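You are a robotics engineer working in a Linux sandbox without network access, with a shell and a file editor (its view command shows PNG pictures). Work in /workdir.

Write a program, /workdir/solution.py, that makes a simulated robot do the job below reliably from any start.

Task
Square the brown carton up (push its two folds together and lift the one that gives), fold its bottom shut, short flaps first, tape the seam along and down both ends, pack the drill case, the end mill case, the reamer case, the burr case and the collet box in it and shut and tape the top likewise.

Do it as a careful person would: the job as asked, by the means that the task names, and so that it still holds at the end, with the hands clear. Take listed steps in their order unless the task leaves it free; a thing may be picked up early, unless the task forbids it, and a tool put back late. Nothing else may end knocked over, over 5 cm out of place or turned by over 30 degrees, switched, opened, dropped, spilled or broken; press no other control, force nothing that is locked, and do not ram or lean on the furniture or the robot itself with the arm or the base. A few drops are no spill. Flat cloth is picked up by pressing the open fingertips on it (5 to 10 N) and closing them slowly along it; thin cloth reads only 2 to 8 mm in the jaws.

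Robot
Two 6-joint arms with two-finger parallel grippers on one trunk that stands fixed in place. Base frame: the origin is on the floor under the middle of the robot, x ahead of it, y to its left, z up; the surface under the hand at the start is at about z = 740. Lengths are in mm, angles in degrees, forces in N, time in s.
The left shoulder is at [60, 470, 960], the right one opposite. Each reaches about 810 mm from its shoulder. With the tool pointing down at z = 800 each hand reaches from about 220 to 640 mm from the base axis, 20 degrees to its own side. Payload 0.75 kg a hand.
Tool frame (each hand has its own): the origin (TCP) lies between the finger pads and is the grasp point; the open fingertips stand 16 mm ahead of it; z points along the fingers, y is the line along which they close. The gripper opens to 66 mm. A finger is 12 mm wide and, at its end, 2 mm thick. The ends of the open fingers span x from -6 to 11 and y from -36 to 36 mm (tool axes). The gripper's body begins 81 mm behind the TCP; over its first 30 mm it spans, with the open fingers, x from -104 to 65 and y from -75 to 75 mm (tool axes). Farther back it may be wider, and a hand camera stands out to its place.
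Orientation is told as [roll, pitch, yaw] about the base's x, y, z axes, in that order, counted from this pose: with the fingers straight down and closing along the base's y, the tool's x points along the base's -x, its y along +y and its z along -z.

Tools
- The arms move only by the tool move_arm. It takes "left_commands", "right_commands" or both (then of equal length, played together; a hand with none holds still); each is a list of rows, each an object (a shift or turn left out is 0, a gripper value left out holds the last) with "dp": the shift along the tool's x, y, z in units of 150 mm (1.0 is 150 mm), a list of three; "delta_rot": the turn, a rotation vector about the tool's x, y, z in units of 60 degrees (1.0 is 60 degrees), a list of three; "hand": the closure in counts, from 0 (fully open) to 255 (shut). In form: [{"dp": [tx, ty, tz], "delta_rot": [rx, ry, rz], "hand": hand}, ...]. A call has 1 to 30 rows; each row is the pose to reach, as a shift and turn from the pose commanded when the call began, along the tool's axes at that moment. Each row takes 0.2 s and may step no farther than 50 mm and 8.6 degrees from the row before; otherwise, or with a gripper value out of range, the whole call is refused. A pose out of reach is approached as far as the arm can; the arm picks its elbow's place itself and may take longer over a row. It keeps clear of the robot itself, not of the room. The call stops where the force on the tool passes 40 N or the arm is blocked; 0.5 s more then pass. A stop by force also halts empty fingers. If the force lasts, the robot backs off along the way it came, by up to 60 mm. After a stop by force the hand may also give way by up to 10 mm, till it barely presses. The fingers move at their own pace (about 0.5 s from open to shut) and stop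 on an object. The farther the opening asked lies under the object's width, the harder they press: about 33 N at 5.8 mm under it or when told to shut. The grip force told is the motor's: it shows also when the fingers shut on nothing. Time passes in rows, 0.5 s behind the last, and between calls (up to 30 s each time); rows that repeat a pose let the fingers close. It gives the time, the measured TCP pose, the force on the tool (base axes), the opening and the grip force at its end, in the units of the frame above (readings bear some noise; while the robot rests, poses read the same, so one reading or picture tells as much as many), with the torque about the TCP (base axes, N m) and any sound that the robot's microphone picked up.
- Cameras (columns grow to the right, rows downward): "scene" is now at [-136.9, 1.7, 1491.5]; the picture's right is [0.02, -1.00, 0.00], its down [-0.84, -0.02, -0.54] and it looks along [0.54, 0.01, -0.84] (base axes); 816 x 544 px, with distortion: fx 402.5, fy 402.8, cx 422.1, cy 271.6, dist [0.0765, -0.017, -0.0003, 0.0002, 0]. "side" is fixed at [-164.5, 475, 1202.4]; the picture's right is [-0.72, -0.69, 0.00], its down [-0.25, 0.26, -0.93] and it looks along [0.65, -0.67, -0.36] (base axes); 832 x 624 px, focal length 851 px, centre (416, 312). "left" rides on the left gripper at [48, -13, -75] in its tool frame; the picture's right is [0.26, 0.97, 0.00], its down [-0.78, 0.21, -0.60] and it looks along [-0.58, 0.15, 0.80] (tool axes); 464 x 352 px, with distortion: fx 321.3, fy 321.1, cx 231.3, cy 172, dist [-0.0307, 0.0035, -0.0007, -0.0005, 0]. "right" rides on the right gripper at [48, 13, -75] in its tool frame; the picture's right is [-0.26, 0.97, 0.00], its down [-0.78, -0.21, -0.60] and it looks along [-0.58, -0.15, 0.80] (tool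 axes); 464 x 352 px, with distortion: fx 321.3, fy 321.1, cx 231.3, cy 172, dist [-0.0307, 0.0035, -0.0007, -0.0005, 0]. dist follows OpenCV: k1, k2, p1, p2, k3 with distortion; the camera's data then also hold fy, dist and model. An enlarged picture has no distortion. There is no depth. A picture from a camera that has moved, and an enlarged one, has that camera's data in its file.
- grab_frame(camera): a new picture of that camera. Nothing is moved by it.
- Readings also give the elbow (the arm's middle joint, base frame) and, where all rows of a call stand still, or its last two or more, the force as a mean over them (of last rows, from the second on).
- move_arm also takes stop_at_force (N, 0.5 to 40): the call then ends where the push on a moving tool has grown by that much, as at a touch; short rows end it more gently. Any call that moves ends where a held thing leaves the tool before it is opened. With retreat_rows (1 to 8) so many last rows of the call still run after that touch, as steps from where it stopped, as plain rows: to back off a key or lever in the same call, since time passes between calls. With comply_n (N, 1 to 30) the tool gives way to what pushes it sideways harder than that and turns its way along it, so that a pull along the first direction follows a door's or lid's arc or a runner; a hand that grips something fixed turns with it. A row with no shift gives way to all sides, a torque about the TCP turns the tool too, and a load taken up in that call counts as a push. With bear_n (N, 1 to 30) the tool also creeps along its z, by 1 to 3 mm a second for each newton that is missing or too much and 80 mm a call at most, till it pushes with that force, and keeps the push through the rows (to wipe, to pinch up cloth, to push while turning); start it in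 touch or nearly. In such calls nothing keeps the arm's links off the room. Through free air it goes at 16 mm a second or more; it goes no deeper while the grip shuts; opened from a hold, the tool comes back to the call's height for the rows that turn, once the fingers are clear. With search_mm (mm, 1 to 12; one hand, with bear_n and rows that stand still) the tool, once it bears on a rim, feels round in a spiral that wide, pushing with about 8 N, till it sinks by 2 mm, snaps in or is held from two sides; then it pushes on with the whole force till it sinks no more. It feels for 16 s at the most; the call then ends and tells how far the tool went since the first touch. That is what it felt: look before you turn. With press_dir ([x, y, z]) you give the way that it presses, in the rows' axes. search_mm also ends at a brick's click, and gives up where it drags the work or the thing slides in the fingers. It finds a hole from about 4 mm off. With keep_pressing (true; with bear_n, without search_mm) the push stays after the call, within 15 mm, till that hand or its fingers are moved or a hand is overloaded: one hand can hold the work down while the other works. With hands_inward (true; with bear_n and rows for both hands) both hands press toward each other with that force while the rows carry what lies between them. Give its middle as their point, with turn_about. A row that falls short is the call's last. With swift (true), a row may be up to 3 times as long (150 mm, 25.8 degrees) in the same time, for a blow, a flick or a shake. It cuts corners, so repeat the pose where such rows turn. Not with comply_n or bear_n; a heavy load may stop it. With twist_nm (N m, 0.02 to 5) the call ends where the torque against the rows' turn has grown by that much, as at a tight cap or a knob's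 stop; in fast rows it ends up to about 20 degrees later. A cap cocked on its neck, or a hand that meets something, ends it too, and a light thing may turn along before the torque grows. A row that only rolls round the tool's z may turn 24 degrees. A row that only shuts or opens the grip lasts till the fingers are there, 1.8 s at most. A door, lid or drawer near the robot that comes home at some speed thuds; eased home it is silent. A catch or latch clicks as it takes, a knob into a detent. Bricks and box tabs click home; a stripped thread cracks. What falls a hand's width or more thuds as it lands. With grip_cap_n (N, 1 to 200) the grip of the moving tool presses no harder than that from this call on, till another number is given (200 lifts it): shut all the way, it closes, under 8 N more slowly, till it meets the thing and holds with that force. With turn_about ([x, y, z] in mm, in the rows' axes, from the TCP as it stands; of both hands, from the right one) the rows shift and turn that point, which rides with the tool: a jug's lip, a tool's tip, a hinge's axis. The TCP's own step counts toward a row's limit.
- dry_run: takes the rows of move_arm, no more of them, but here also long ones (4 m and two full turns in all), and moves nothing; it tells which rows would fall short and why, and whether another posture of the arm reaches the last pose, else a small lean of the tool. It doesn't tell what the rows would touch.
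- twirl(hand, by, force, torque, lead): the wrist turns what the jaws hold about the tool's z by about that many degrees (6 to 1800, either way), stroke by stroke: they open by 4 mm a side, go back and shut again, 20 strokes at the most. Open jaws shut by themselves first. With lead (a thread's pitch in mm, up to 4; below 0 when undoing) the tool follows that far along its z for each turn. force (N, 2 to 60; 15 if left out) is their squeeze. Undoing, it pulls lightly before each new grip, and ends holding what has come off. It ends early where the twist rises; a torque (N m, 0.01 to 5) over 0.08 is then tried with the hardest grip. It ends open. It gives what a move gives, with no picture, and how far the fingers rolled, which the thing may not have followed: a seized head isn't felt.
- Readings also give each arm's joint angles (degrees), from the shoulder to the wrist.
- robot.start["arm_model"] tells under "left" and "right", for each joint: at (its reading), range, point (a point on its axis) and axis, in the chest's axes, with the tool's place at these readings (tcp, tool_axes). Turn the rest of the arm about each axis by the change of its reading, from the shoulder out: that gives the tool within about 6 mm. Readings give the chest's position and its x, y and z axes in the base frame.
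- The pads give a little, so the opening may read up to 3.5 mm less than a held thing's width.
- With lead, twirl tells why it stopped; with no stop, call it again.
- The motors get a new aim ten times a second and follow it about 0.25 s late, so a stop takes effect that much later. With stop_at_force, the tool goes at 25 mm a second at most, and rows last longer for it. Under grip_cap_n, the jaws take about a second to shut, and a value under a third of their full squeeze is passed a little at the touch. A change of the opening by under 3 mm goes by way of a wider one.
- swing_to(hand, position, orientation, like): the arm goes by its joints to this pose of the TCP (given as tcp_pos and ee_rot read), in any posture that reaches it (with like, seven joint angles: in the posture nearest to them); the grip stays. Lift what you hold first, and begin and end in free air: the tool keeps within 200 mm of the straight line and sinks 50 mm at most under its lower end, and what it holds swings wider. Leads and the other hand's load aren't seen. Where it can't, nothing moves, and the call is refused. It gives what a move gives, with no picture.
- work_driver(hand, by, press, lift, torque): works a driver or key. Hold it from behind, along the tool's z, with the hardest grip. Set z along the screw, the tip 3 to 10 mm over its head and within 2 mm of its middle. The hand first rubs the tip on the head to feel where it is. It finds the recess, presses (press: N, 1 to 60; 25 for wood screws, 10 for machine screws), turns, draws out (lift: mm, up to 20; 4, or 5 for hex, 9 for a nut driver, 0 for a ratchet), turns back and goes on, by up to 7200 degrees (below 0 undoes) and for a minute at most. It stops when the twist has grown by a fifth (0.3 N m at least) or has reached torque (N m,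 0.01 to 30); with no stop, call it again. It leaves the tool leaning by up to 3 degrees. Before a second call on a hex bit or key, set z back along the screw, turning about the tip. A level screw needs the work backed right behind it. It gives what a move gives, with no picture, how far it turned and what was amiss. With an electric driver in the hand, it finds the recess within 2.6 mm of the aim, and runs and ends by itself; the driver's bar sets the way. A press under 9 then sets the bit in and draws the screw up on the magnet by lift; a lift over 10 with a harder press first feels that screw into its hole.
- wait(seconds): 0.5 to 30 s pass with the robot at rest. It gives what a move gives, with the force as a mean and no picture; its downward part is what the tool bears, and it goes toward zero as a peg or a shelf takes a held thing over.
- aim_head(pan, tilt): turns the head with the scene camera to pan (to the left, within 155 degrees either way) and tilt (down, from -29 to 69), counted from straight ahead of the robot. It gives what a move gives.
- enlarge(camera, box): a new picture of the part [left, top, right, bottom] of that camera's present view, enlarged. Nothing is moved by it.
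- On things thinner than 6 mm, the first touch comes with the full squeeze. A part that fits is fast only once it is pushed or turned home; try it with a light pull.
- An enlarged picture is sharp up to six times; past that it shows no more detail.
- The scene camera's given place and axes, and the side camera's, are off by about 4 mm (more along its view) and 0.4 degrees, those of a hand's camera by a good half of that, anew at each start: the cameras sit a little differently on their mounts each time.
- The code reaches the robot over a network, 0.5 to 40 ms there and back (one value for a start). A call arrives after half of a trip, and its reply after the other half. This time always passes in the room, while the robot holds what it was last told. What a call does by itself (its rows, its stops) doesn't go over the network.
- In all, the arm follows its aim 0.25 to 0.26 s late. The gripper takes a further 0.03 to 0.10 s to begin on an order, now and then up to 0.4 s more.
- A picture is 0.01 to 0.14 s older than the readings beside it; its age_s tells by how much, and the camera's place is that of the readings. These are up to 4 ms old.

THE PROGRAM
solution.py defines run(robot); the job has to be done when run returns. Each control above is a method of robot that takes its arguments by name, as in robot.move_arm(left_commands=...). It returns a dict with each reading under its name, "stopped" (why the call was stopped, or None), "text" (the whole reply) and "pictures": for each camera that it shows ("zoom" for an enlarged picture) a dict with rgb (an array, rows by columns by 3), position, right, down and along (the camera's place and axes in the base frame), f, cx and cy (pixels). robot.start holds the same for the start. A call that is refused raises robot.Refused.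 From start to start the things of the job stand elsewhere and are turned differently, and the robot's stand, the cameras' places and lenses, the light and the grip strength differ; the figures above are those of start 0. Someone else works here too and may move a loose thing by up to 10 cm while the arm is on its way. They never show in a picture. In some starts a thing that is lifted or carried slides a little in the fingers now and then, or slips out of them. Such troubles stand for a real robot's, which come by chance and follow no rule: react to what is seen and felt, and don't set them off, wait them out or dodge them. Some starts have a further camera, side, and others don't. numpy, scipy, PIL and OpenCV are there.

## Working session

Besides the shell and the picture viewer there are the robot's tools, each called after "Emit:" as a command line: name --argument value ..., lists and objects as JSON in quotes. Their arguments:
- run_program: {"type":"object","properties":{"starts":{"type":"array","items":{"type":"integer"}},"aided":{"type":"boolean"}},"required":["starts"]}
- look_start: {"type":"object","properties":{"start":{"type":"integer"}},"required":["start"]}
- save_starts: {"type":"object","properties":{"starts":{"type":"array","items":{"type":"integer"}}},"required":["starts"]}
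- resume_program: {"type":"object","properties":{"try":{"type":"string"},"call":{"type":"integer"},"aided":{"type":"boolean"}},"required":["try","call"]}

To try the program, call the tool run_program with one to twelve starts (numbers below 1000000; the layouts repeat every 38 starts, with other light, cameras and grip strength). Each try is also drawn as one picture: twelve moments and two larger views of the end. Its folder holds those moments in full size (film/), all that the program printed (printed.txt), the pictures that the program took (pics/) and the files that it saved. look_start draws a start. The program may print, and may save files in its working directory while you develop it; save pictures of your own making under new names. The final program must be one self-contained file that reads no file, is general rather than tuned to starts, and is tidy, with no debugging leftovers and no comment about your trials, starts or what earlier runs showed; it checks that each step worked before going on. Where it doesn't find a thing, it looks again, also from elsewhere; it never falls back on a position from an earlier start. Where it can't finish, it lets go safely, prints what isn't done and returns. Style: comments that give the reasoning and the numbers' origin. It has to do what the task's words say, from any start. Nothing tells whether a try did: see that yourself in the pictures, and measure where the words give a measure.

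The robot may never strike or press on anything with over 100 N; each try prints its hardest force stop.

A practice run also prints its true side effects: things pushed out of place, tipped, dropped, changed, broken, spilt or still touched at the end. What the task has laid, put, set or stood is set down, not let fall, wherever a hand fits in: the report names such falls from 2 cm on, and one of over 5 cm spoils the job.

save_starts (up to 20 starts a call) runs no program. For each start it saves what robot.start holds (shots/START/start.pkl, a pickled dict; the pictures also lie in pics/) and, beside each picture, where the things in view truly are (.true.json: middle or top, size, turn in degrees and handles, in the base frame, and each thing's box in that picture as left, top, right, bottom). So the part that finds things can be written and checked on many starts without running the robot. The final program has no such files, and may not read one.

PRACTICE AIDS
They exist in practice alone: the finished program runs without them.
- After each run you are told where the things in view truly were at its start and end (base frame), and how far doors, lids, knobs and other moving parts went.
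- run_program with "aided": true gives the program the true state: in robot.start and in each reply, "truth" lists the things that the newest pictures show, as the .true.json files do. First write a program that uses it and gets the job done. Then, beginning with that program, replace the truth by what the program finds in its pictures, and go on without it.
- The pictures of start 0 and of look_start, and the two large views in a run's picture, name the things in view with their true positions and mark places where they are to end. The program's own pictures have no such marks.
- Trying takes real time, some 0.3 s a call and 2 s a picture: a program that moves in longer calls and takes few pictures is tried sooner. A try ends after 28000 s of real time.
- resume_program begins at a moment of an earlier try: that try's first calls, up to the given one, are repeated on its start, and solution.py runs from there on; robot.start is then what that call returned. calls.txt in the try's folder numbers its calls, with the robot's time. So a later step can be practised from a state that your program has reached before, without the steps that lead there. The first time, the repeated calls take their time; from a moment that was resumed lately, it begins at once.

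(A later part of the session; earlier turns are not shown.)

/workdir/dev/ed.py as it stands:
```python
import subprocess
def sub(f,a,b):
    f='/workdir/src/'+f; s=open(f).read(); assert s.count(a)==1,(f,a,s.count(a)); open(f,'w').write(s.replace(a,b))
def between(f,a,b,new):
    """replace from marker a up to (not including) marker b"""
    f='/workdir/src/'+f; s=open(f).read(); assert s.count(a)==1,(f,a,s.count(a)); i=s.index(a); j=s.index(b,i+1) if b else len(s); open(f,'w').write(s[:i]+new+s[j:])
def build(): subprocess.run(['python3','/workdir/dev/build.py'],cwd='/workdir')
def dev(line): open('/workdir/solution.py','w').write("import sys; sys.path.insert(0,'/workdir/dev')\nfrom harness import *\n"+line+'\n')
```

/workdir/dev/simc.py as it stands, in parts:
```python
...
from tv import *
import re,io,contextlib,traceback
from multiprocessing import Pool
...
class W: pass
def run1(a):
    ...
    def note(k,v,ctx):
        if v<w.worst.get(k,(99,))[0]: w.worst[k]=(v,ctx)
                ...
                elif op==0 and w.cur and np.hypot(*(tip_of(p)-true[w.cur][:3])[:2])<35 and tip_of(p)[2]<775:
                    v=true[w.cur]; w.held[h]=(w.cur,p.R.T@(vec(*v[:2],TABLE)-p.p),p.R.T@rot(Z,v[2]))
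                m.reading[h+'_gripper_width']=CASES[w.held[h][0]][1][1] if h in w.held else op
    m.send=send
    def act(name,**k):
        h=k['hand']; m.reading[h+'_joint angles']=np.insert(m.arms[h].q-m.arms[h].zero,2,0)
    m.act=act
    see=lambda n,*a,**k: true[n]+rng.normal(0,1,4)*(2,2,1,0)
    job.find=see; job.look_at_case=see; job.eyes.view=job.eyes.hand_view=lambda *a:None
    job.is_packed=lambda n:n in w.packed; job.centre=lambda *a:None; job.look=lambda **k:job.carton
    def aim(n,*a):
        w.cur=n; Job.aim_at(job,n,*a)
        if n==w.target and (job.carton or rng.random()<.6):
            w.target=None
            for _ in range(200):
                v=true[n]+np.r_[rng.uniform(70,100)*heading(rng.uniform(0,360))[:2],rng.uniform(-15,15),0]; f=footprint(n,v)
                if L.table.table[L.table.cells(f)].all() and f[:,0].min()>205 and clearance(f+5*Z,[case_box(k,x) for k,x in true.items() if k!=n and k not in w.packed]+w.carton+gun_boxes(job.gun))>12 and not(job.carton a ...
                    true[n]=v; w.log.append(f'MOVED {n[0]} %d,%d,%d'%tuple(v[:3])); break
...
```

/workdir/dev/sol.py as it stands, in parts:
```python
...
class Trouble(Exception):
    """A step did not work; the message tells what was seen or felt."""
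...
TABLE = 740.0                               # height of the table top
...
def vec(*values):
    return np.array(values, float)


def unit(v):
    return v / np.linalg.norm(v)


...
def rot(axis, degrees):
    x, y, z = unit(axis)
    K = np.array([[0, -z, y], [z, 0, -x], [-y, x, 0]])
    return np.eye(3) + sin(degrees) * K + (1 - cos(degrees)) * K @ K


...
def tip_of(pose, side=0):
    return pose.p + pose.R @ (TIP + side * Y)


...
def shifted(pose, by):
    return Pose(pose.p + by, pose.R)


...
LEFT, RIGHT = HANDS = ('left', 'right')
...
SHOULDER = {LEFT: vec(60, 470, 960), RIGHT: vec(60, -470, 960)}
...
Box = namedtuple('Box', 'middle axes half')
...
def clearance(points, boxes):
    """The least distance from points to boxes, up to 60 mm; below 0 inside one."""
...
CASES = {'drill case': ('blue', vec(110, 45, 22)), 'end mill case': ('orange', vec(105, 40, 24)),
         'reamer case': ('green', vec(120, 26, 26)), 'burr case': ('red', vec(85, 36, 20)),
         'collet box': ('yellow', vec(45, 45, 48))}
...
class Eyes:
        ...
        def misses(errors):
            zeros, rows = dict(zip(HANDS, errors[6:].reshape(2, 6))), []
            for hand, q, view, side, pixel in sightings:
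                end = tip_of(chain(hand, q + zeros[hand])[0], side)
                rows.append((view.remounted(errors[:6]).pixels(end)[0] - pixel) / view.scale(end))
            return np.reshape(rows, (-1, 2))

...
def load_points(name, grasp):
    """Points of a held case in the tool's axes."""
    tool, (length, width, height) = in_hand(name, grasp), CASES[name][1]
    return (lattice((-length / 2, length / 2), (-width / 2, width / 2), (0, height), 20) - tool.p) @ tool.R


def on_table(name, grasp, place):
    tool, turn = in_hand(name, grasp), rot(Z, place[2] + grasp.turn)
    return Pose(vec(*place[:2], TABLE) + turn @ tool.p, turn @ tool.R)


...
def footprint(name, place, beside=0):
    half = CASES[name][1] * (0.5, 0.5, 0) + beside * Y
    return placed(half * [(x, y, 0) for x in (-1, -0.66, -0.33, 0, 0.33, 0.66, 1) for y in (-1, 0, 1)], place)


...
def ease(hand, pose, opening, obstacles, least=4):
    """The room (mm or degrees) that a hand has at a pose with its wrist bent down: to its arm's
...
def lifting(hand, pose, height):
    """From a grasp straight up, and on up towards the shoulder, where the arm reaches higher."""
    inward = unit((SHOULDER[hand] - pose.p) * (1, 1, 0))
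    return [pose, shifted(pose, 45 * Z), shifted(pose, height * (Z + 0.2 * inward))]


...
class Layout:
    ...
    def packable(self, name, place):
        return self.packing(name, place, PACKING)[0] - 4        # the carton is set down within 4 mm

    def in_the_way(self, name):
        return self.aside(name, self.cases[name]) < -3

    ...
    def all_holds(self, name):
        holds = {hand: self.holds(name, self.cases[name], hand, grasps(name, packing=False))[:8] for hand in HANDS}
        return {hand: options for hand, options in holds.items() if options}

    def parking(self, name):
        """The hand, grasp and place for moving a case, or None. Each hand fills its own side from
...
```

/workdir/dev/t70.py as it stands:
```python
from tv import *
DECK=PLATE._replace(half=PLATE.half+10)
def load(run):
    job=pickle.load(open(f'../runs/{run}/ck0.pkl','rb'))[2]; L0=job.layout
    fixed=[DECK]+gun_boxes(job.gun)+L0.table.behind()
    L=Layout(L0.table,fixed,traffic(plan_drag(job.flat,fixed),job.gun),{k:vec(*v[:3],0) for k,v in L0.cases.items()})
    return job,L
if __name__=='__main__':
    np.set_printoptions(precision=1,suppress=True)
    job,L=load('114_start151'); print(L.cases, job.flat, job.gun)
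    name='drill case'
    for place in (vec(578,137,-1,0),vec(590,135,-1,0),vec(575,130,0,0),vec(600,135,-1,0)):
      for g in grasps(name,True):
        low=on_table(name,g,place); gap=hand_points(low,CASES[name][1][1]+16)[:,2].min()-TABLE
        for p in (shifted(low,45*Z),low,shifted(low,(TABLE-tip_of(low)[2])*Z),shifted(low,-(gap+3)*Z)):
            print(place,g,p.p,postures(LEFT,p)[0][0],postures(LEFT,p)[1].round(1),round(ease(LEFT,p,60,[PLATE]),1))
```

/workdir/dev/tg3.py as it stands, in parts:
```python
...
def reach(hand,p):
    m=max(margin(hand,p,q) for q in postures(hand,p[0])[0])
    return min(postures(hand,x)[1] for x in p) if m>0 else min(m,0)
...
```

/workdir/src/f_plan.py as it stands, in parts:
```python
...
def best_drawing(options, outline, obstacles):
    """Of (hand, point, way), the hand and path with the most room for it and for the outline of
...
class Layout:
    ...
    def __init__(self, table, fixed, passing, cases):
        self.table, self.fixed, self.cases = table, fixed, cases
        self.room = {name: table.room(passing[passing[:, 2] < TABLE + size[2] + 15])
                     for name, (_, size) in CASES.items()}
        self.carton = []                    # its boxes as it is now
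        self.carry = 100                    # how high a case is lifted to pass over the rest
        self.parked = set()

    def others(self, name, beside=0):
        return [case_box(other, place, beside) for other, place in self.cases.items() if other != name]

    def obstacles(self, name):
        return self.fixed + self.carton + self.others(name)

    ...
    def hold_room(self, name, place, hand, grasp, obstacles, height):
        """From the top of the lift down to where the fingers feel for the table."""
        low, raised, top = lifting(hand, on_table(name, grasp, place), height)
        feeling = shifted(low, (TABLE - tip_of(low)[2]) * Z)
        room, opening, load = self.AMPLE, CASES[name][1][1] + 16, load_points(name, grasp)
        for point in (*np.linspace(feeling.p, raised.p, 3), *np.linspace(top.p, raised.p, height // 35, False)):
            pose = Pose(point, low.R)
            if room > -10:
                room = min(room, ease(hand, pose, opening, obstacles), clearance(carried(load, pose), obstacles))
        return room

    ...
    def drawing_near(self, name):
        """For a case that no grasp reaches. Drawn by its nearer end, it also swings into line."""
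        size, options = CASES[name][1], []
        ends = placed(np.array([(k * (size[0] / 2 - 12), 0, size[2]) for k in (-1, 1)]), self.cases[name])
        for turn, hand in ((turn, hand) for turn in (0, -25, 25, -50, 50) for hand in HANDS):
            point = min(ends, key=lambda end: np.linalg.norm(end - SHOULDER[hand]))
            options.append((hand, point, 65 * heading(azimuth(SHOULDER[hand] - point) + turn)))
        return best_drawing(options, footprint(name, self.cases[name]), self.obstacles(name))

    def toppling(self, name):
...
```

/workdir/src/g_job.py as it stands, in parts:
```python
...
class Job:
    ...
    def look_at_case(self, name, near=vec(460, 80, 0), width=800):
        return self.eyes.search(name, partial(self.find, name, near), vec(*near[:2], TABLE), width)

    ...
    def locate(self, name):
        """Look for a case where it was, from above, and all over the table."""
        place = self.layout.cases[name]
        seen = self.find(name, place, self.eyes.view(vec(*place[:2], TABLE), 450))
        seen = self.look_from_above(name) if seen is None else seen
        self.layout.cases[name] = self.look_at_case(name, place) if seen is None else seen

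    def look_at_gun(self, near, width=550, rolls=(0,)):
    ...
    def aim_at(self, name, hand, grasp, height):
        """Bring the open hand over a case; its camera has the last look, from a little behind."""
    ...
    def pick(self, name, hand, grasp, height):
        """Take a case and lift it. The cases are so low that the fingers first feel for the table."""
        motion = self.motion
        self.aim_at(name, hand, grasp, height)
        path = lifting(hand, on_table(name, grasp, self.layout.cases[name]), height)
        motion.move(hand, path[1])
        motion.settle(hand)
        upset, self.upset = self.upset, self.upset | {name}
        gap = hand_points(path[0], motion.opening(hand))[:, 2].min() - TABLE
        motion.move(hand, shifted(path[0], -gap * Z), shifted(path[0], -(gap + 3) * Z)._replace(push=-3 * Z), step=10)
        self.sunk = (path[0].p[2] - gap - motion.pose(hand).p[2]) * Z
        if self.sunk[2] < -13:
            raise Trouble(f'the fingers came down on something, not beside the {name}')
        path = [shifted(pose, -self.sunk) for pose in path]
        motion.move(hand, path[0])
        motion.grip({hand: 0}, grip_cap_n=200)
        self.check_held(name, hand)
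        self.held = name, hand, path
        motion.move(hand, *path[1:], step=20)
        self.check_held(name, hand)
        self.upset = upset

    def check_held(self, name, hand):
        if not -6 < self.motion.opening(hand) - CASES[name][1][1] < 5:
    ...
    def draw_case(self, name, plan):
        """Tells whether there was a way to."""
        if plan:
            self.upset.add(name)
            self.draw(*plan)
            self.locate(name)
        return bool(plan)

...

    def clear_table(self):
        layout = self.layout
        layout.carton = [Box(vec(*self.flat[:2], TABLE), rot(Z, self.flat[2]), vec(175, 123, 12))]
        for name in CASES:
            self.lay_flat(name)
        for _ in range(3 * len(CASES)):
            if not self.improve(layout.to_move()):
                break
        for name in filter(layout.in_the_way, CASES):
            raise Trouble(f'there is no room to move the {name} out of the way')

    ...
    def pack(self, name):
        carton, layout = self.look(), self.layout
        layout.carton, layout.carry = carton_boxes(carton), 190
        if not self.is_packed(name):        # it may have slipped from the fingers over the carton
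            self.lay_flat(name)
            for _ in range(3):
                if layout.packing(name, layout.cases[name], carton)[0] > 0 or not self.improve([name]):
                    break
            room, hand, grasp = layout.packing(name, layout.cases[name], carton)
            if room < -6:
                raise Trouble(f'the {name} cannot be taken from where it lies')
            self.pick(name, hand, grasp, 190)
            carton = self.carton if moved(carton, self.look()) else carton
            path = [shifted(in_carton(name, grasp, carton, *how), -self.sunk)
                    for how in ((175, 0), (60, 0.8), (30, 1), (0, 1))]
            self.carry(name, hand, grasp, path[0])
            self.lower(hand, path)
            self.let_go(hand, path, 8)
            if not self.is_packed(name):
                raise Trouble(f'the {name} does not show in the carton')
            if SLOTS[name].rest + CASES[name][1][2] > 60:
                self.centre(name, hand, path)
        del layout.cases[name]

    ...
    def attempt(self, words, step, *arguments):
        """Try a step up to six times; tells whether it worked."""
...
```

```bash
cd /workdir/dev; python3 - <<'EOF'
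from ed import *
sub('f_plan.py','''        self.parked = set()
''','''        self.parked = set()
        self.misses = dict.fromkeys(CASES, 0)       # how many picks in a row have failed
''')
sub('f_plan.py','''        """From the top of the lift down to where the fingers feel for the table."""
        low, raised, top = lifting(hand, on_table(name, grasp, place), height)
        feeling = shifted(low, (TABLE - tip_of(low)[2]) * Z)
        room, opening, load = self.AMPLE, CASES[name][1][1] + 16, load_points(name, grasp)
''','''        """From the top of the lift down to where the fingers feel for the table. A hand may see a case
        15 mm farther out than the head does, so each miss after the first calls for that much more reach."""
        low, raised, top = lifting(hand, on_table(name, grasp, place), height)
        feeling = shifted(low, (TABLE - tip_of(low)[2]) * Z)
        beyond = 15 * max(0, self.misses[name] - 1) * unit((low.p - SHOULDER[hand]) * (1, 1, 0))
        opening, load = CASES[name][1][1] + 16, load_points(name, grasp)
        room = min(self.AMPLE, ease(hand, shifted(feeling, beyond), opening, []))
''')
sub('f_plan.py','''        """For a case that no grasp reaches. Drawn by its nearer end, it also swings into line."""
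        size, options = CASES[name][1], []
''','''        """For a case that no grasp reaches. Drawn by its nearer end, it also swings into line. Where
        it lies, there is no obstacle, whatever the map says; and if need be it may nudge another case."""
        size, outline, options = CASES[name][1], footprint(name, self.cases[name]), []
''')
sub('f_plan.py','''        return best_drawing(options, footprint(name, self.cases[name]), self.obstacles(name))
''','''        solid = [box for box in self.fixed if clearance(outline, [box]) > 0] + self.carton
        return best_drawing(options, outline, solid + self.others(name)) or best_drawing(options, outline, solid)
''')
sub('g_job.py','''        self.aim_at(name, hand, grasp, height)
        path = lifting(hand, on_table(name, grasp, self.layout.cases[name]), height)
''','''        self.aim_at(name, hand, grasp, height)
        self.layout.misses[name] += 1
        path = lifting(hand, on_table(name, grasp, self.layout.cases[name]), height)
''')
sub('g_job.py','''        self.upset = upset

''','''        self.upset, self.layout.misses[name] = upset, 0

''')
sub('g_job.py','''    def clear_table(self):
''','''    def stuck(self, name, why):
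        """End an attempt. A case beyond 560 mm, where few grasps reach, is drawn nearer for the next."""
        layout = self.layout
        if all(np.hypot(*(layout.cases[name][:2] - SHOULDER[hand][:2])) > 560 for hand in HANDS):
            self.draw_case(name, layout.drawing_near(name))
        raise Trouble(why)

    def clear_table(self):
''')
sub('g_job.py','''            raise Trouble(f'there is no room to move the {name} out of the way')''','''            self.stuck(name, f'there is no room to move the {name} out of the way')''')
sub('g_job.py','''                raise Trouble(f'the {name} cannot be taken from where it lies')''','''                self.stuck(name, f'the {name} cannot be taken from where it lies')''')
build()
EOF
python3 - <<'EOF'
s=open('/workdir/dev/simc.py').read()
s=s.replace("""    job.find=see; job.look_at_case=see; job.eyes.view=job.eyes.hand_view=lambda *a:None
""","""    BIAS=float(os.environ.get('BIAS',0))
    def see2(n,near,view): return see(n)-(0 if view else BIAS*np.r_[unit((true[n][:3]-SHOULDER[LEFT])*(1,1,0)),0])
    job.find=see2; job.look_at_case=see; job.eyes.view=lambda *a:None; job.eyes.hand_view=lambda *a:'hand'
""").replace("import re,","import os,re,")
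s=s.replace("""        if n==w.target and""","""        if os.environ.get('FAR') and n=='reamer case' and not getattr(w,'far',0):
            w.far=1; true[n]=vec(673+float(os.environ['FAR']),58,114,0); return
        if n==w.target and""")
open('/workdir/dev/simc.py','w').write(s)
EOF
(BIAS=13 python3 simc.py 0 114_start151 &  FAR=8 python3 simc.py 0 114_start162; wait)
```

```text
ok   114_start162 0 40s bL>592,371 cL>590,266 dL>559,173 DRAW rl DRAW rl DRAW rl DRAW rl DRAW el DRAW rl | dL>box eL>box rL>box bL>box cL>box
      BAD hand-fixed=-8@ream:improve1979><genexpr>1979>draw1944
ok   114_start151 0 42s cL>589,237 bL>364,220 eL>514,188 dL>291,174 dL>575,161 rR>395,-560 rR>392,-566 rR>395,-563 | dL>572,159 dL>box eL>box rR>box bL>box cL>box
      BAD hand-case=-2@dril:pack2016>pick1891 case-case=-2@dril:improve1974>set_down1935>lower1920 reach=-7@dril:ear_table1994>improve1971>pick1887
      Trying to room: the left hand cannot reach [418. -54. 764.].
      Trying to room: the left hand cannot reach [419. -57. 781.].
```

```bash
cd /workdir/dev; cat > t73.py <<'EOF'
from t70 import *
np.set_printoptions(precision=1,suppress=True)
job,L=load('114_start162'); job.layout=L
L.carton=[Box(vec(*job.flat[:2], TABLE), rot(Z, job.flat[2]), vec(175, 123, 12))]
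L.cases.update({'drill case':vec(504,359,91,0),'end mill case':vec(565,181,-90,0),'burr case':vec(594,375,89,0),'collet box':vec(590,269,-91,0),'reamer case':vec(679,58,114,0)})
n='reamer case'
def dc(n,p):
    print('draw',p and (p[0],tip_of(p[1][2]),tip_of(p[1][3])))
    L.cases[n]=L.cases[n]+np.r_[0.9*(tip_of(p[1][3])-tip_of(p[1][2])),0]
job.draw_case=dc
for i in range(3):
    try: job.stuck(n,'x')
    except Trouble as t: pass
    m=L.parking(n); print(L.cases[n],L.in_the_way(n),L.packable(n,L.cases[n]),list(L.all_holds(n)),m)
    if m: break
EOF
python3 t73.py; awk 'length>120' sol.py; python3 -m pyflakes sol.py 2>&1 | head; cp sol.py ../solution.py; mkdir -p ../bak/128; cp ../src/*.py ../solution.py ../bak/128/
```

```text
draw ('left', array([659.5, 101.9, 766. ]), array([623.7, 156.1, 766. ]))
[646.8 106.8 114.    0. ] True -173.38974444390692 [] None
draw ('left', array([627.2, 150.7, 766. ]), array([615.3, 214.5, 766. ]))
[636.  164.3 114.    0. ] True -136.119367654362 [] None
draw ('left', array([616.5, 208.2, 766. ]), array([557.6, 235.8, 766. ]))
[583.  189.2 114.    0. ] False -15.48635187204377 [] None
python3.13: No module named pyflakes
```

```bash
cd /workdir/dev; python3 - <<'EOF'
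from ed import *
sub('f_plan.py','''    def others(self, name, beside=0):
''','''    def note(self, name, place):
        """Where a case is seen, the table is clear: what the map has there stands farther back."""
        self.cases[name], outline = place, footprint(name, place)
        for k, box in enumerate(self.fixed):
            while box.half[2] > 90 and clearance(outline, [box]) < 0:       # parcel or leaflet
                box = self.fixed[k] = box._replace(middle=box.middle + 5 * X)

    def others(self, name, beside=0):
''')
sub('f_plan.py','''        """For a case that no grasp reaches. Drawn by its nearer end, it also swings into line. Where
        it lies, there is no obstacle, whatever the map says; and if need be it may nudge another case."""
''','''        """For a case that no grasp reaches. Drawn by its nearer end, it also swings into line.
        If there is no other way, it may nudge another case."""
''')
sub('f_plan.py','''        solid = [box for box in self.fixed if clearance(outline, [box]) > 0] + self.carton
        return best_drawing(options, outline, solid + self.others(name)) or best_drawing(options, outline, solid)
''','''        return (best_drawing(options, outline, self.obstacles(name))
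                or best_drawing(options, outline, self.fixed + self.carton))
''')
sub('g_job.py','''        self.layout.cases[name] = self.look_at_case(name, place) if seen is None else seen
''','''        self.layout.note(name, self.look_at_case(name, place) if seen is None else seen)
''')
build()
EOF
sed -i 's/    L.cases\[n\]=L.cases\[n\]+\(.*\)$/    L.note(n,L.cases[n]+\1)/; s/^job.draw_case=dc/job.draw_case=dc; L.note(n,L.cases[n]); print(list(L.all_holds(n)))/' t73.py; python3 t73.py
```

```text
[]
draw ('left', array([659.5, 101.9, 766. ]), array([594.9, 109.3, 766. ]))
[620.9  64.7 114.    0. ] False -174.63205748410053 ['left'] ('left', Grasp(turn=0, lean=-20, sideways=np.float64(-11.59557442526666), ahead=24), array([485., 220., 270.]))
```

```bash
cd /workdir/dev; awk 'length>120' sol.py; python3 -c "import ast;ast.parse(open('sol.py').read())"; cp sol.py ../solution.py; cp ../src/*.py ../solution.py ../bak/128/; (nice -n 19 timeout 1300 python3 simc.py 7 > simc5.txt 2>&1 &)
```

```text
(no output)
```

Emit:
run_program --starts '[227,238,203,204,205,209,211,212,213,214,215,216]'

```text
start 227: the program ran to its end; ended at 1272 s after 615 calls; force stops 1, the hardest at 40 N; side effects: none; picture: runs/128_start227/film.png
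truly, at the start (base frame, mm): brown carton middle [453.0, -214.0, 742.0], turned -67.0 degrees; drill case middle [428.0, -54.0, 751.0], turned -1.0 degrees; brown carton inside top [414.0, -230.0, 818.0], turned -67.0 degrees; end mill case middle [340.0, 44.0, 752.0], turned -159.0 degrees; reamer case middle [616.0, -69.0, 753.0], turned 173.0 degrees; burr case middle [532.0, 69.0, 750.0], turned -71.0 degrees; collet box middle [426.0, 203.0, 764.0], turned -92.0 degrees; brown carton front bottom flap middle [373.0, -248.0, 742.0], turned to 0.0 degrees (shut 90.0, open 0.0); brown carton left bottom flap middle [367.0, -223.0, 748.0], turned to 0.0 degrees (shut 90.0, open 0.0); brown carton back bottom flap middle [432.0, -386.0, 751.0], turned to 0.0 degrees (shut 90.0, open 0.0); brown carton left wall middle [443.0, -191.0, 748.0], turned to 2.0 degrees (shut 90.0, open 0.0); brown carton right bottom flap middle [446.0, -407.0, 744.0], turned to -0.0 degrees (shut 90.0, open 0.0); brown carton back wall middle [512.0, -352.0, 751.0], turned to 178.0 degrees (shut 90.0, open 0.0); brown carton right wall middle [522.0, -375.0, 744.0], turned to 2.0 degrees (shut 90.0, open 0.0); brown carton left top flap middle [519.0, -158.0, 748.0], turned to 0.0 degrees (shut 90.0, open 0.0); brown carton front top flap middle [532.0, -180.0, 742.0], turned to 0.0 degrees (shut 90.0, open 0.0)
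truly, at the end (base frame, mm): brown carton middle [450.0, -38.0, 790.0], turned -38.0 degrees; drill case middle [450.0, -129.0, 758.0], turned 49.0 degrees; brown carton inside top [402.0, -99.0, 748.0], turned -38.0 degrees; end mill case middle [358.0, -61.0, 759.0], turned 51.0 degrees; reamer case middle [410.0, -94.0, 756.0], turned -126.0 degrees; burr case middle [382.0, -117.0, 779.0], turned 52.0 degrees; collet box middle [430.0, -66.0, 793.0], turned 142.0 degrees; brown carton back top flap middle [378.0, -129.0, 838.0], turned to 90.1 degrees (shut 90.0, open 0.0); brown carton right top flap middle [452.0, -138.0, 834.0], turned to 90.1 degrees (shut 90.0, open 0.0); brown carton back wall middle [355.0, -159.0, 790.0], turned to 89.8 degrees (shut 90.0, open 0.0); blue tape gun middle [533.0, -639.0, 769.0], turned 26.0 degrees; brown carton right wall middle [482.0, -161.0, 790.0], turned to 90.2 degrees (shut 90.0, open 0.0)
truly, parts that move: brown carton front bottom flap turns from 90 (shut) to 0 (open) degrees: 0 at the start, -0.6 to 90.5 on the way, 90 at the end; brown carton left bottom flap turns from 90 (shut) to 0 (open) degrees: 0 at the start, 0 to 160.2 on the way, 89.7 at the end; brown carton back bottom flap turns from 90 (shut) to 0 (open) degrees: 0 at the start, -1.5 to 90.5 on the way, 90 at the end; brown carton left wall turns from 90 (shut) to 0 (open) degrees: 2 at the start, 2 to 98.3 on the way, 90.2 at the end; brown carton right bottom flap turns from 90 (shut) to 0 (open) degrees: -0 at the start, -0 to 161.9 on the way, 89.7 at the end; brown carton back wall turns from 90 (shut) to 0 (open) degrees: 178 at the start, 81.7 to 178 on the way, 89.8 at the end; brown carton right wall turns from 90 (shut) to 0 (open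) degrees: 2 at the start, 2 to 98.3 on the way, 90.2 at the end; brown carton left top flap turns from 90 (shut) to 0 (open) degrees: 0 at the start, 0 to 145.2 on the way, 90 at the end
Trying to make room: stopped in row 6 (left hand): the force on the tool passed its limit at 40 N (the readings are from after the stop); the commanded pose is now the measured one.
The carton is packed and sealed.

start 238: the program ran to its end; ended at 1199 s after 575 calls; force stops 0; side effects: none; picture: runs/128_start238/film.png
truly, at the start (base frame, mm): brown carton middle [471.0, -113.0, 742.0], turned -91.0 degrees; drill case middle [468.0, 67.0, 751.0], turned -168.0 degrees; brown carton inside top [429.0, -112.0, 818.0], turned -91.0 degrees; end mill case middle [513.0, 278.0, 752.0], turned 56.0 degrees; reamer case middle [606.0, 50.0, 753.0], turned 117.0 degrees; burr case middle [622.0, 171.0, 750.0], turned -32.0 degrees; collet box middle [467.0, 159.0, 764.0], turned 161.0 degrees; brown carton back bottom flap middle [381.0, -261.0, 751.0], turned to 0.0 degrees (shut 90.0, open 0.0); brown carton right bottom flap middle [384.0, -286.0, 744.0], turned to -0.0 degrees (shut 90.0, open 0.0); brown carton back wall middle [467.0, -263.0, 751.0], turned to 178.0 degrees (shut 90.0, open 0.0); brown carton front bottom flap middle [384.0, -111.0, 742.0], turned to 0.0 degrees (shut 90.0, open 0.0); brown carton left bottom flap middle [389.0, -86.0, 748.0], turned to 0.0 degrees (shut 90.0, open 0.0); brown carton right wall middle [467.0, -288.0, 744.0], turned to 2.0 degrees (shut 90.0, open 0.0); brown carton left wall middle [471.0, -88.0, 748.0], turned to 2.0 degrees (shut 90.0, open 0.0); brown carton back top flap middle [554.0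, -265.0, 751.0], turned to 0.0 degrees (shut 90.0, open 0.0); brown carton right top flap middle [549.0, -290.0, 744.0], turned to -0.0 degrees (shut 90.0, open 0.0)
truly, at the end (base frame, mm): brown carton middle [459.0, -40.0, 790.0], turned -40.0 degrees; drill case middle [455.0, -126.0, 758.0], turned 51.0 degrees; brown carton inside top [410.0, -98.0, 748.0], turned -40.0 degrees; end mill case middle [370.0, -55.0, 759.0], turned -128.0 degrees; reamer case middle [413.0, -94.0, 756.0], turned -128.0 degrees; burr case middle [387.0, -122.0, 779.0], turned 50.0 degrees; collet box middle [431.0, -71.0, 802.0], turned 50.0 degrees; blue tape gun middle [467.0, -528.0, 769.0], turned -7.0 degrees; brown carton back top flap middle [388.0, -130.0, 838.0], turned to 90.1 degrees (shut 90.0, open 0.0); brown carton right top flap middle [459.0, -142.0, 834.0], turned to 90.1 degrees (shut 90.0, open 0.0); brown carton back wall middle [363.0, -160.0, 790.0], turned to 91.7 degrees (shut 90.0, open 0.0); brown carton right wall middle [489.0, -166.0, 790.0], turned to 88.3 degrees (shut 90.0, open 0.0)
truly, parts that move: brown carton back bottom flap turns from 90 (shut) to 0 (open) degrees: 0 at the start, -0.1 to 90.4 on the way, 90 at the end; brown carton right bottom flap turns from 90 (shut) to 0 (open) degrees: -0 at the start, -0 to 161.9 on the way, 89.7 at the end; brown carton back wall turns from 90 (shut) to 0 (open) degrees: 178 at the start, 81.2 to 178 on the way, 91.7 at the end; brown carton front bottom flap turns from 90 (shut) to 0 (open) degrees: 0 at the start, -0.1 to 90.4 on the way, 90 at the end; brown carton left bottom flap turns from 90 (shut) to 0 (open) degrees: 0 at the start, 0 to 160.7 on the way, 89.7 at the end; brown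 carton right wall turns from 90 (shut) to 0 (open) degrees: 2 at the start, 2 to 98.8 on the way, 88.3 at the end; brown carton left wall turns from 90 (shut) to 0 (open) degrees: 2 at the start, 2 to 98.8 on the way, 88.2 at the end; brown carton back top flap turns from 90 (shut) to 0 (open) degrees: 0 at the start, -125.6 to 90.3 on the way, 90.1 at the end
The carton is packed and sealed.

start 203: the program ran to its end; ended at 1190 s after 582 calls; force stops 0; side effects: none; picture: runs/128_start203/film.png
truly, at the start (base frame, mm): brown carton middle [478.0, -107.0, 742.0], turned -84.0 degrees; drill case middle [403.0, 89.0, 751.0], turned 82.0 degrees; brown carton inside top [437.0, -112.0, 818.0], turned -84.0 degrees; end mill case middle [324.0, 167.0, 752.0], turned 100.0 degrees; reamer case middle [610.0, 237.0, 753.0], turned 149.0 degrees; burr case middle [625.0, 97.0, 750.0], turned 157.0 degrees; collet box middle [530.0, 125.0, 764.0], turned -106.0 degrees; brown carton left bottom flap middle [394.0, -91.0, 748.0], turned to 0.0 degrees (shut 90.0, open 0.0); brown carton front bottom flap middle [393.0, -116.0, 742.0], turned to 0.0 degrees (shut 90.0, open 0.0); brown carton left wall middle [476.0, -82.0, 748.0], turned to 2.0 degrees (shut 90.0, open 0.0); brown carton back bottom flap middle [409.0, -265.0, 751.0], turned to 0.0 degrees (shut 90.0, open 0.0); brown carton right bottom flap middle [416.0, -290.0, 744.0], turned to -0.0 degrees (shut 90.0, open 0.0); brown carton back wall middle [495.0, -256.0, 751.0], turned to 178.0 degrees (shut 90.0, open 0.0); brown carton left top flap middle [557.0, -73.0, 748.0], turned to 0.0 degrees (shut 90.0, open 0.0); brown carton right wall middle [498.0, -281.0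, 744.0], turned to 2.0 degrees (shut 90.0, open 0.0); brown carton front top flap middle [564.0, -97.0, 742.0], turned to 0.0 degrees (shut 90.0, open 0.0)
truly, at the end (base frame, mm): brown carton middle [448.0, -40.0, 790.0], turned -38.0 degrees; drill case middle [445.0, -125.0, 758.0], turned -126.0 degrees; brown carton inside top [402.0, -101.0, 748.0], turned -38.0 degrees; end mill case middle [358.0, -60.0, 759.0], turned -126.0 degrees; reamer case middle [401.0, -92.0, 756.0], turned -128.0 degrees; burr case middle [384.0, -116.0, 779.0], turned -128.0 degrees; collet box middle [429.0, -63.0, 793.0], turned 55.0 degrees; blue tape gun middle [463.0, -512.0, 769.0], turned 29.0 degrees; brown carton back top flap middle [377.0, -131.0, 838.0], turned to 90.2 degrees (shut 90.0, open 0.0); brown carton right top flap middle [452.0, -139.0, 833.0], turned to 91.1 degrees (shut 90.0, open 0.0); brown carton back wall middle [354.0, -161.0, 790.0], turned to 89.7 degrees (shut 90.0, open 0.0); brown carton right wall middle [482.0, -163.0, 790.0], turned to 90.3 degrees (shut 90.0, open 0.0)
truly, parts that move: brown carton left bottom flap turns from 90 (shut) to 0 (open) degrees: 0 at the start, 0 to 162.2 on the way, 89.7 at the end; brown carton front bottom flap turns from 90 (shut) to 0 (open) degrees: 0 at the start, -0.5 to 90.7 on the way, 90 at the end; brown carton left wall turns from 90 (shut) to 0 (open) degrees: 2 at the start, 2 to 98.9 on the way, 90.3 at the end; brown carton back bottom flap turns from 90 (shut) to 0 (open) degrees: 0 at the start, -1 to 90.6 on the way, 90 at the end; brown carton right bottom flap turns from 90 (shut) to 0 (open) degrees: -0 at the start, -0 to 165.2 on the way, 89.7 at the end; brown carton back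 wall turns from 90 (shut) to 0 (open) degrees: 178 at the start, 81.1 to 178 on the way, 89.7 at the end; brown carton left top flap turns from 90 (shut) to 0 (open) degrees: 0 at the start, 0 to 145.2 on the way, 90.8 at the end; brown carton right wall turns from 90 (shut) to 0 (open) degrees: 2 at the start, 2 to 98.9 on the way, 90.3 at the end
Trying to pack the burr case: the burr case is not squarely in the jaws (0.0 mm).
The carton is packed and sealed.

start 204: the program ran to its end; ended at 1241 s after 602 calls; force stops 0; side effects: none; picture: runs/128_start204/film.png
truly, at the start (base frame, mm): brown carton middle [455.0, -245.0, 742.0], turned -96.0 degrees; drill case middle [406.0, 50.0, 751.0], turned 152.0 degrees; brown carton inside top [413.0, -240.0, 818.0], turned -96.0 degrees; end mill case middle [505.0, -48.0, 752.0], turned 89.0 degrees; reamer case middle [535.0, 193.0, 753.0], turned 3.0 degrees; burr case middle [346.0, -102.0, 750.0], turned 171.0 degrees; collet box middle [589.0, 91.0, 764.0], turned 158.0 degrees; brown carton left bottom flap middle [376.0, -211.0, 748.0], turned to 0.0 degrees (shut 90.0, open 0.0); brown carton front bottom flap middle [370.0, -236.0, 742.0], turned to 0.0 degrees (shut 90.0, open 0.0); brown carton left wall middle [458.0, -220.0, 748.0], turned to 2.0 degrees (shut 90.0, open 0.0); brown carton back bottom flap middle [353.0, -385.0, 751.0], turned to 0.0 degrees (shut 90.0, open 0.0); brown carton back wall middle [439.0, -394.0, 751.0], turned to 178.0 degrees (shut 90.0, open 0.0); brown carton right bottom flap middle [354.0, -410.0, 744.0], turned to -0.0 degrees (shut 90.0, open 0.0); brown carton right wall middle [436.0, -419.0, 744.0], turned to 2.0 degrees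 (shut 90.0, open 0.0); brown carton left top flap middle [540.0, -229.0, 748.0], turned to 0.0 degrees (shut 90.0, open 0.0); brown carton front top flap middle [541.0, -254.0, 742.0], turned to 0.0 degrees (shut 90.0, open 0.0)
truly, at the end (base frame, mm): brown carton middle [455.0, -40.0, 790.0], turned -40.0 degrees; drill case middle [451.0, -128.0, 758.0], turned -131.0 degrees; brown carton inside top [405.0, -99.0, 748.0], turned -40.0 degrees; end mill case middle [367.0, -58.0, 759.0], turned -129.0 degrees; reamer case middle [405.0, -97.0, 756.0], turned -130.0 degrees; burr case middle [392.0, -115.0, 779.0], turned -130.0 degrees; collet box middle [436.0, -63.0, 793.0], turned -128.0 degrees; brown carton back top flap middle [384.0, -131.0, 838.0], turned to 90.1 degrees (shut 90.0, open 0.0); brown carton right top flap middle [455.0, -142.0, 834.0], turned to 90.1 degrees (shut 90.0, open 0.0); blue tape gun middle [449.0, -633.0, 769.0], turned 10.0 degrees; brown carton back wall middle [359.0, -160.0, 790.0], turned to 91.9 degrees (shut 90.0, open 0.0); brown carton right wall middle [484.0, -166.0, 790.0], turned to 88.1 degrees (shut 90.0, open 0.0)
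truly, parts that move: brown carton left bottom flap turns from 90 (shut) to 0 (open) degrees: 0 at the start, 0 to 161.1 on the way, 89.7 at the end; brown carton front bottom flap turns from 90 (shut) to 0 (open) degrees: 0 at the start, -0.3 to 90.4 on the way, 90 at the end; brown carton left wall turns from 90 (shut) to 0 (open) degrees: 2 at the start, 2 to 97.9 on the way, 88.1 at the end; brown carton back bottom flap turns from 90 (shut) to 0 (open) degrees: 0 at the start, -0.1 to 90.4 on the way, 90 at the end; brown carton back wall turns from 90 (shut) to 0 (open) degrees: 178 at the start, 82.1 to 178 on the way, 91.9 at the end; brown carton right bottom flap turns from 90 (shut) to 0 (open) degrees: -0 at the start, -0 to 161.9 on the way, 89.7 at the end; brown carton right wall turns from 90 (shut) to 0 (open) degrees: 2 at the start, 2 to 97.9 on the way, 88.1 at the end; brown carton left top flap turns from 90 (shut) to 0 (open) degrees: 0 at the start, 0 to 145.2 on the way, 90 at the end
The carton is packed and sealed.

start 205: the program ran to its end; ended at 1302 s after 611 calls; force stops 0; side effects: none; picture: runs/128_start205/film.png
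truly, at the start (base frame, mm): brown carton middle [345.0, -305.0, 742.0], turned -73.0 degrees; drill case middle [347.0, -126.0, 751.0], turned -163.0 degrees; brown carton inside top [304.0, -317.0, 818.0], turned -73.0 degrees; end mill case middle [320.0, 48.0, 752.0], turned -90.0 degrees; reamer case middle [494.0, -118.0, 753.0], turned -154.0 degrees; burr case middle [475.0, -22.0, 750.0], turned 175.0 degrees; collet box middle [421.0, 61.0, 764.0], turned 160.0 degrees; brown carton back wall middle [389.0, -448.0, 751.0], turned to 178.0 degrees (shut 90.0, open 0.0); brown carton back bottom flap middle [306.0, -473.0, 751.0], turned to 0.0 degrees (shut 90.0, open 0.0); brown carton right wall middle [396.0, -472.0, 744.0], turned to 2.0 degrees (shut 90.0, open 0.0); brown carton left wall middle [337.0, -281.0, 748.0], turned to 2.0 degrees (shut 90.0, open 0.0); brown carton back top flap middle [471.0, -423.0, 751.0], turned to 0.0 degrees (shut 90.0, open 0.0); brown carton front bottom flap middle [262.0, -330.0, 742.0], turned to 0.0 degrees (shut 90.0, open 0.0); brown carton right bottom flap middle [317.0, -496.0, 744.0], turned to -0.0 degrees (shut 90.0, open 0.0); brown carton left bottom flap middle [258.0, -305.0, 748.0], turned to 0.0 degrees (shut 90.0, open 0.0); brown carton front top flap middle [427.0, -279.0, 742.0], turned to 0.0 degrees (shut 90.0, open 0.0)
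truly, at the end (base frame, mm): brown carton middle [460.0, -47.0, 790.0], turned -41.0 degrees; drill case middle [465.0, -131.0, 758.0], turned -130.0 degrees; brown carton inside top [410.0, -105.0, 748.0], turned -41.0 degrees; end mill case middle [376.0, -63.0, 759.0], turned 53.0 degrees; reamer case middle [423.0, -99.0, 756.0], turned -133.0 degrees; burr case middle [396.0, -122.0, 779.0], turned 51.0 degrees; collet box middle [444.0, -66.0, 793.0], turned -41.0 degrees; blue tape gun middle [385.0, -636.0, 769.0], turned 6.0 degrees; brown carton back top flap middle [388.0, -138.0, 838.0], turned to 90.1 degrees (shut 90.0, open 0.0); brown carton right top flap middle [459.0, -149.0, 834.0], turned to 90.0 degrees (shut 90.0, open 0.0); brown carton back wall middle [364.0, -167.0, 790.0], turned to 92.1 degrees (shut 90.0, open 0.0); brown carton right wall middle [489.0, -173.0, 790.0], turned to 87.9 degrees (shut 90.0, open 0.0)
truly, parts that move: brown carton back wall turns from 90 (shut) to 0 (open) degrees: 178 at the start, 80.8 to 178 on the way, 92.1 at the end; brown carton back bottom flap turns from 90 (shut) to 0 (open) degrees: 0 at the start, -1.5 to 90.4 on the way, 90 at the end; brown carton right wall turns from 90 (shut) to 0 (open) degrees: 2 at the start, 2 to 99.2 on the way, 87.9 at the end; brown carton left wall turns from 90 (shut) to 0 (open) degrees: 2 at the start, 2 to 99.2 on the way, 87.9 at the end; brown carton back top flap turns from 90 (shut) to 0 (open) degrees: 0 at the start, -122.4 to 90.3 on the way, 90.1 at the end; brown carton front bottom flap turns from 90 (shut) to 0 (open) degrees: 0 at the start, -0.5 to 90.4 on the way, 90 at the end; brown carton right bottom flap turns from 90 (shut) to 0 (open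) degrees: -0 at the start, -0 to 161.3 on the way, 89.7 at the end; brown carton left bottom flap turns from 90 (shut) to 0 (open) degrees: 0 at the start, 0 to 162 on the way, 89.7 at the end
The carton is packed and sealed.

start 209: the program ran to its end; ended at 1206 s after 581 calls; force stops 0; side effects: none; picture: runs/128_start209/film.png
truly, at the start (base frame, mm): brown carton middle [500.0, -179.0, 742.0], turned -95.0 degrees; drill case middle [576.0, -22.0, 751.0], turned -174.0 degrees; brown carton inside top [458.0, -175.0, 818.0], turned -95.0 degrees; end mill case middle [355.0, 96.0, 752.0], turned -27.0 degrees; reamer case middle [633.0, 168.0, 753.0], turned 86.0 degrees; burr case middle [435.0, 183.0, 750.0], turned -170.0 degrees; collet box middle [559.0, 231.0, 764.0], turned 143.0 degrees; brown carton left bottom flap middle [420.0, -147.0, 748.0], turned to 0.0 degrees (shut 90.0, open 0.0); brown carton front bottom flap middle [414.0, -171.0, 742.0], turned to 0.0 degrees (shut 90.0, open 0.0); brown carton left wall middle [502.0, -154.0, 748.0], turned to 2.0 degrees (shut 90.0, open 0.0); brown carton back bottom flap middle [400.0, -321.0, 751.0], turned to 0.0 degrees (shut 90.0, open 0.0); brown carton right bottom flap middle [401.0, -346.0, 744.0], turned to -0.0 degrees (shut 90.0, open 0.0); brown carton back wall middle [486.0, -329.0, 751.0], turned to 178.0 degrees (shut 90.0, open 0.0); brown carton left top flap middle [584.0, -162.0, 748.0], turned to 0.0 degrees (shut 90.0, open 0.0); brown carton right wall middle [484.0, -354.0, 744.0], turned to 2.0 degrees (shut 90.0, open 0.0); brown carton front top flap middle [586.0, -187.0, 742.0], turned to 0.0 degrees (shut 90.0, open 0.0)
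truly, at the end (base frame, mm): brown carton middle [449.0, -43.0, 790.0], turned -42.0 degrees; drill case middle [443.0, -137.0, 758.0], turned -132.0 degrees; brown carton inside top [398.0, -100.0, 748.0], turned -42.0 degrees; end mill case middle [361.0, -61.0, 759.0], turned 54.0 degrees; reamer case middle [400.0, -95.0, 756.0], turned 46.0 degrees; burr case middle [383.0, -124.0, 779.0], turned 49.0 degrees; collet box middle [430.0, -68.0, 793.0], turned -133.0 degrees; blue tape gun middle [457.0, -581.0, 769.0], turned 11.0 degrees; brown carton right top flap middle [447.0, -146.0, 834.0], turned to 90.0 degrees (shut 90.0, open 0.0); brown carton back top flap middle [377.0, -133.0, 838.0], turned to 90.1 degrees (shut 90.0, open 0.0); brown carton back wall middle [352.0, -162.0, 790.0], turned to 92.6 degrees (shut 90.0, open 0.0); brown carton right wall middle [476.0, -170.0, 790.0], turned to 87.4 degrees (shut 90.0, open 0.0)
truly, parts that move: brown carton left bottom flap turns from 90 (shut) to 0 (open) degrees: 0 at the start, 0 to 160.8 on the way, 89.7 at the end; brown carton front bottom flap turns from 90 (shut) to 0 (open) degrees: 0 at the start, -0.1 to 90.4 on the way, 90 at the end; brown carton left wall turns from 90 (shut) to 0 (open) degrees: 2 at the start, 2 to 98.1 on the way, 87.4 at the end; brown carton back bottom flap turns from 90 (shut) to 0 (open) degrees: 0 at the start, -0.1 to 90.4 on the way, 90 at the end; brown carton right bottom flap turns from 90 (shut) to 0 (open) degrees: -0 at the start, -0 to 163.1 on the way, 89.7 at the end; brown carton back wall turns from 90 (shut) to 0 (open) degrees: 178 at the start, 81.9 to 178 on the way, 92.6 at the end; brown carton left top flap turns from 90 (shut) to 0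 (open) degrees: 0 at the start, 0 to 145.2 on the way, 90 at the end; brown carton right wall turns from 90 (shut) to 0 (open) degrees: 2 at the start, 2 to 98.1 on the way, 87.4 at the end
The carton is packed and sealed.

start 211: the program ran to its end; ended at 1313 s after 632 calls; force stops 0; side effects: none; picture: runs/128_start211/film.png
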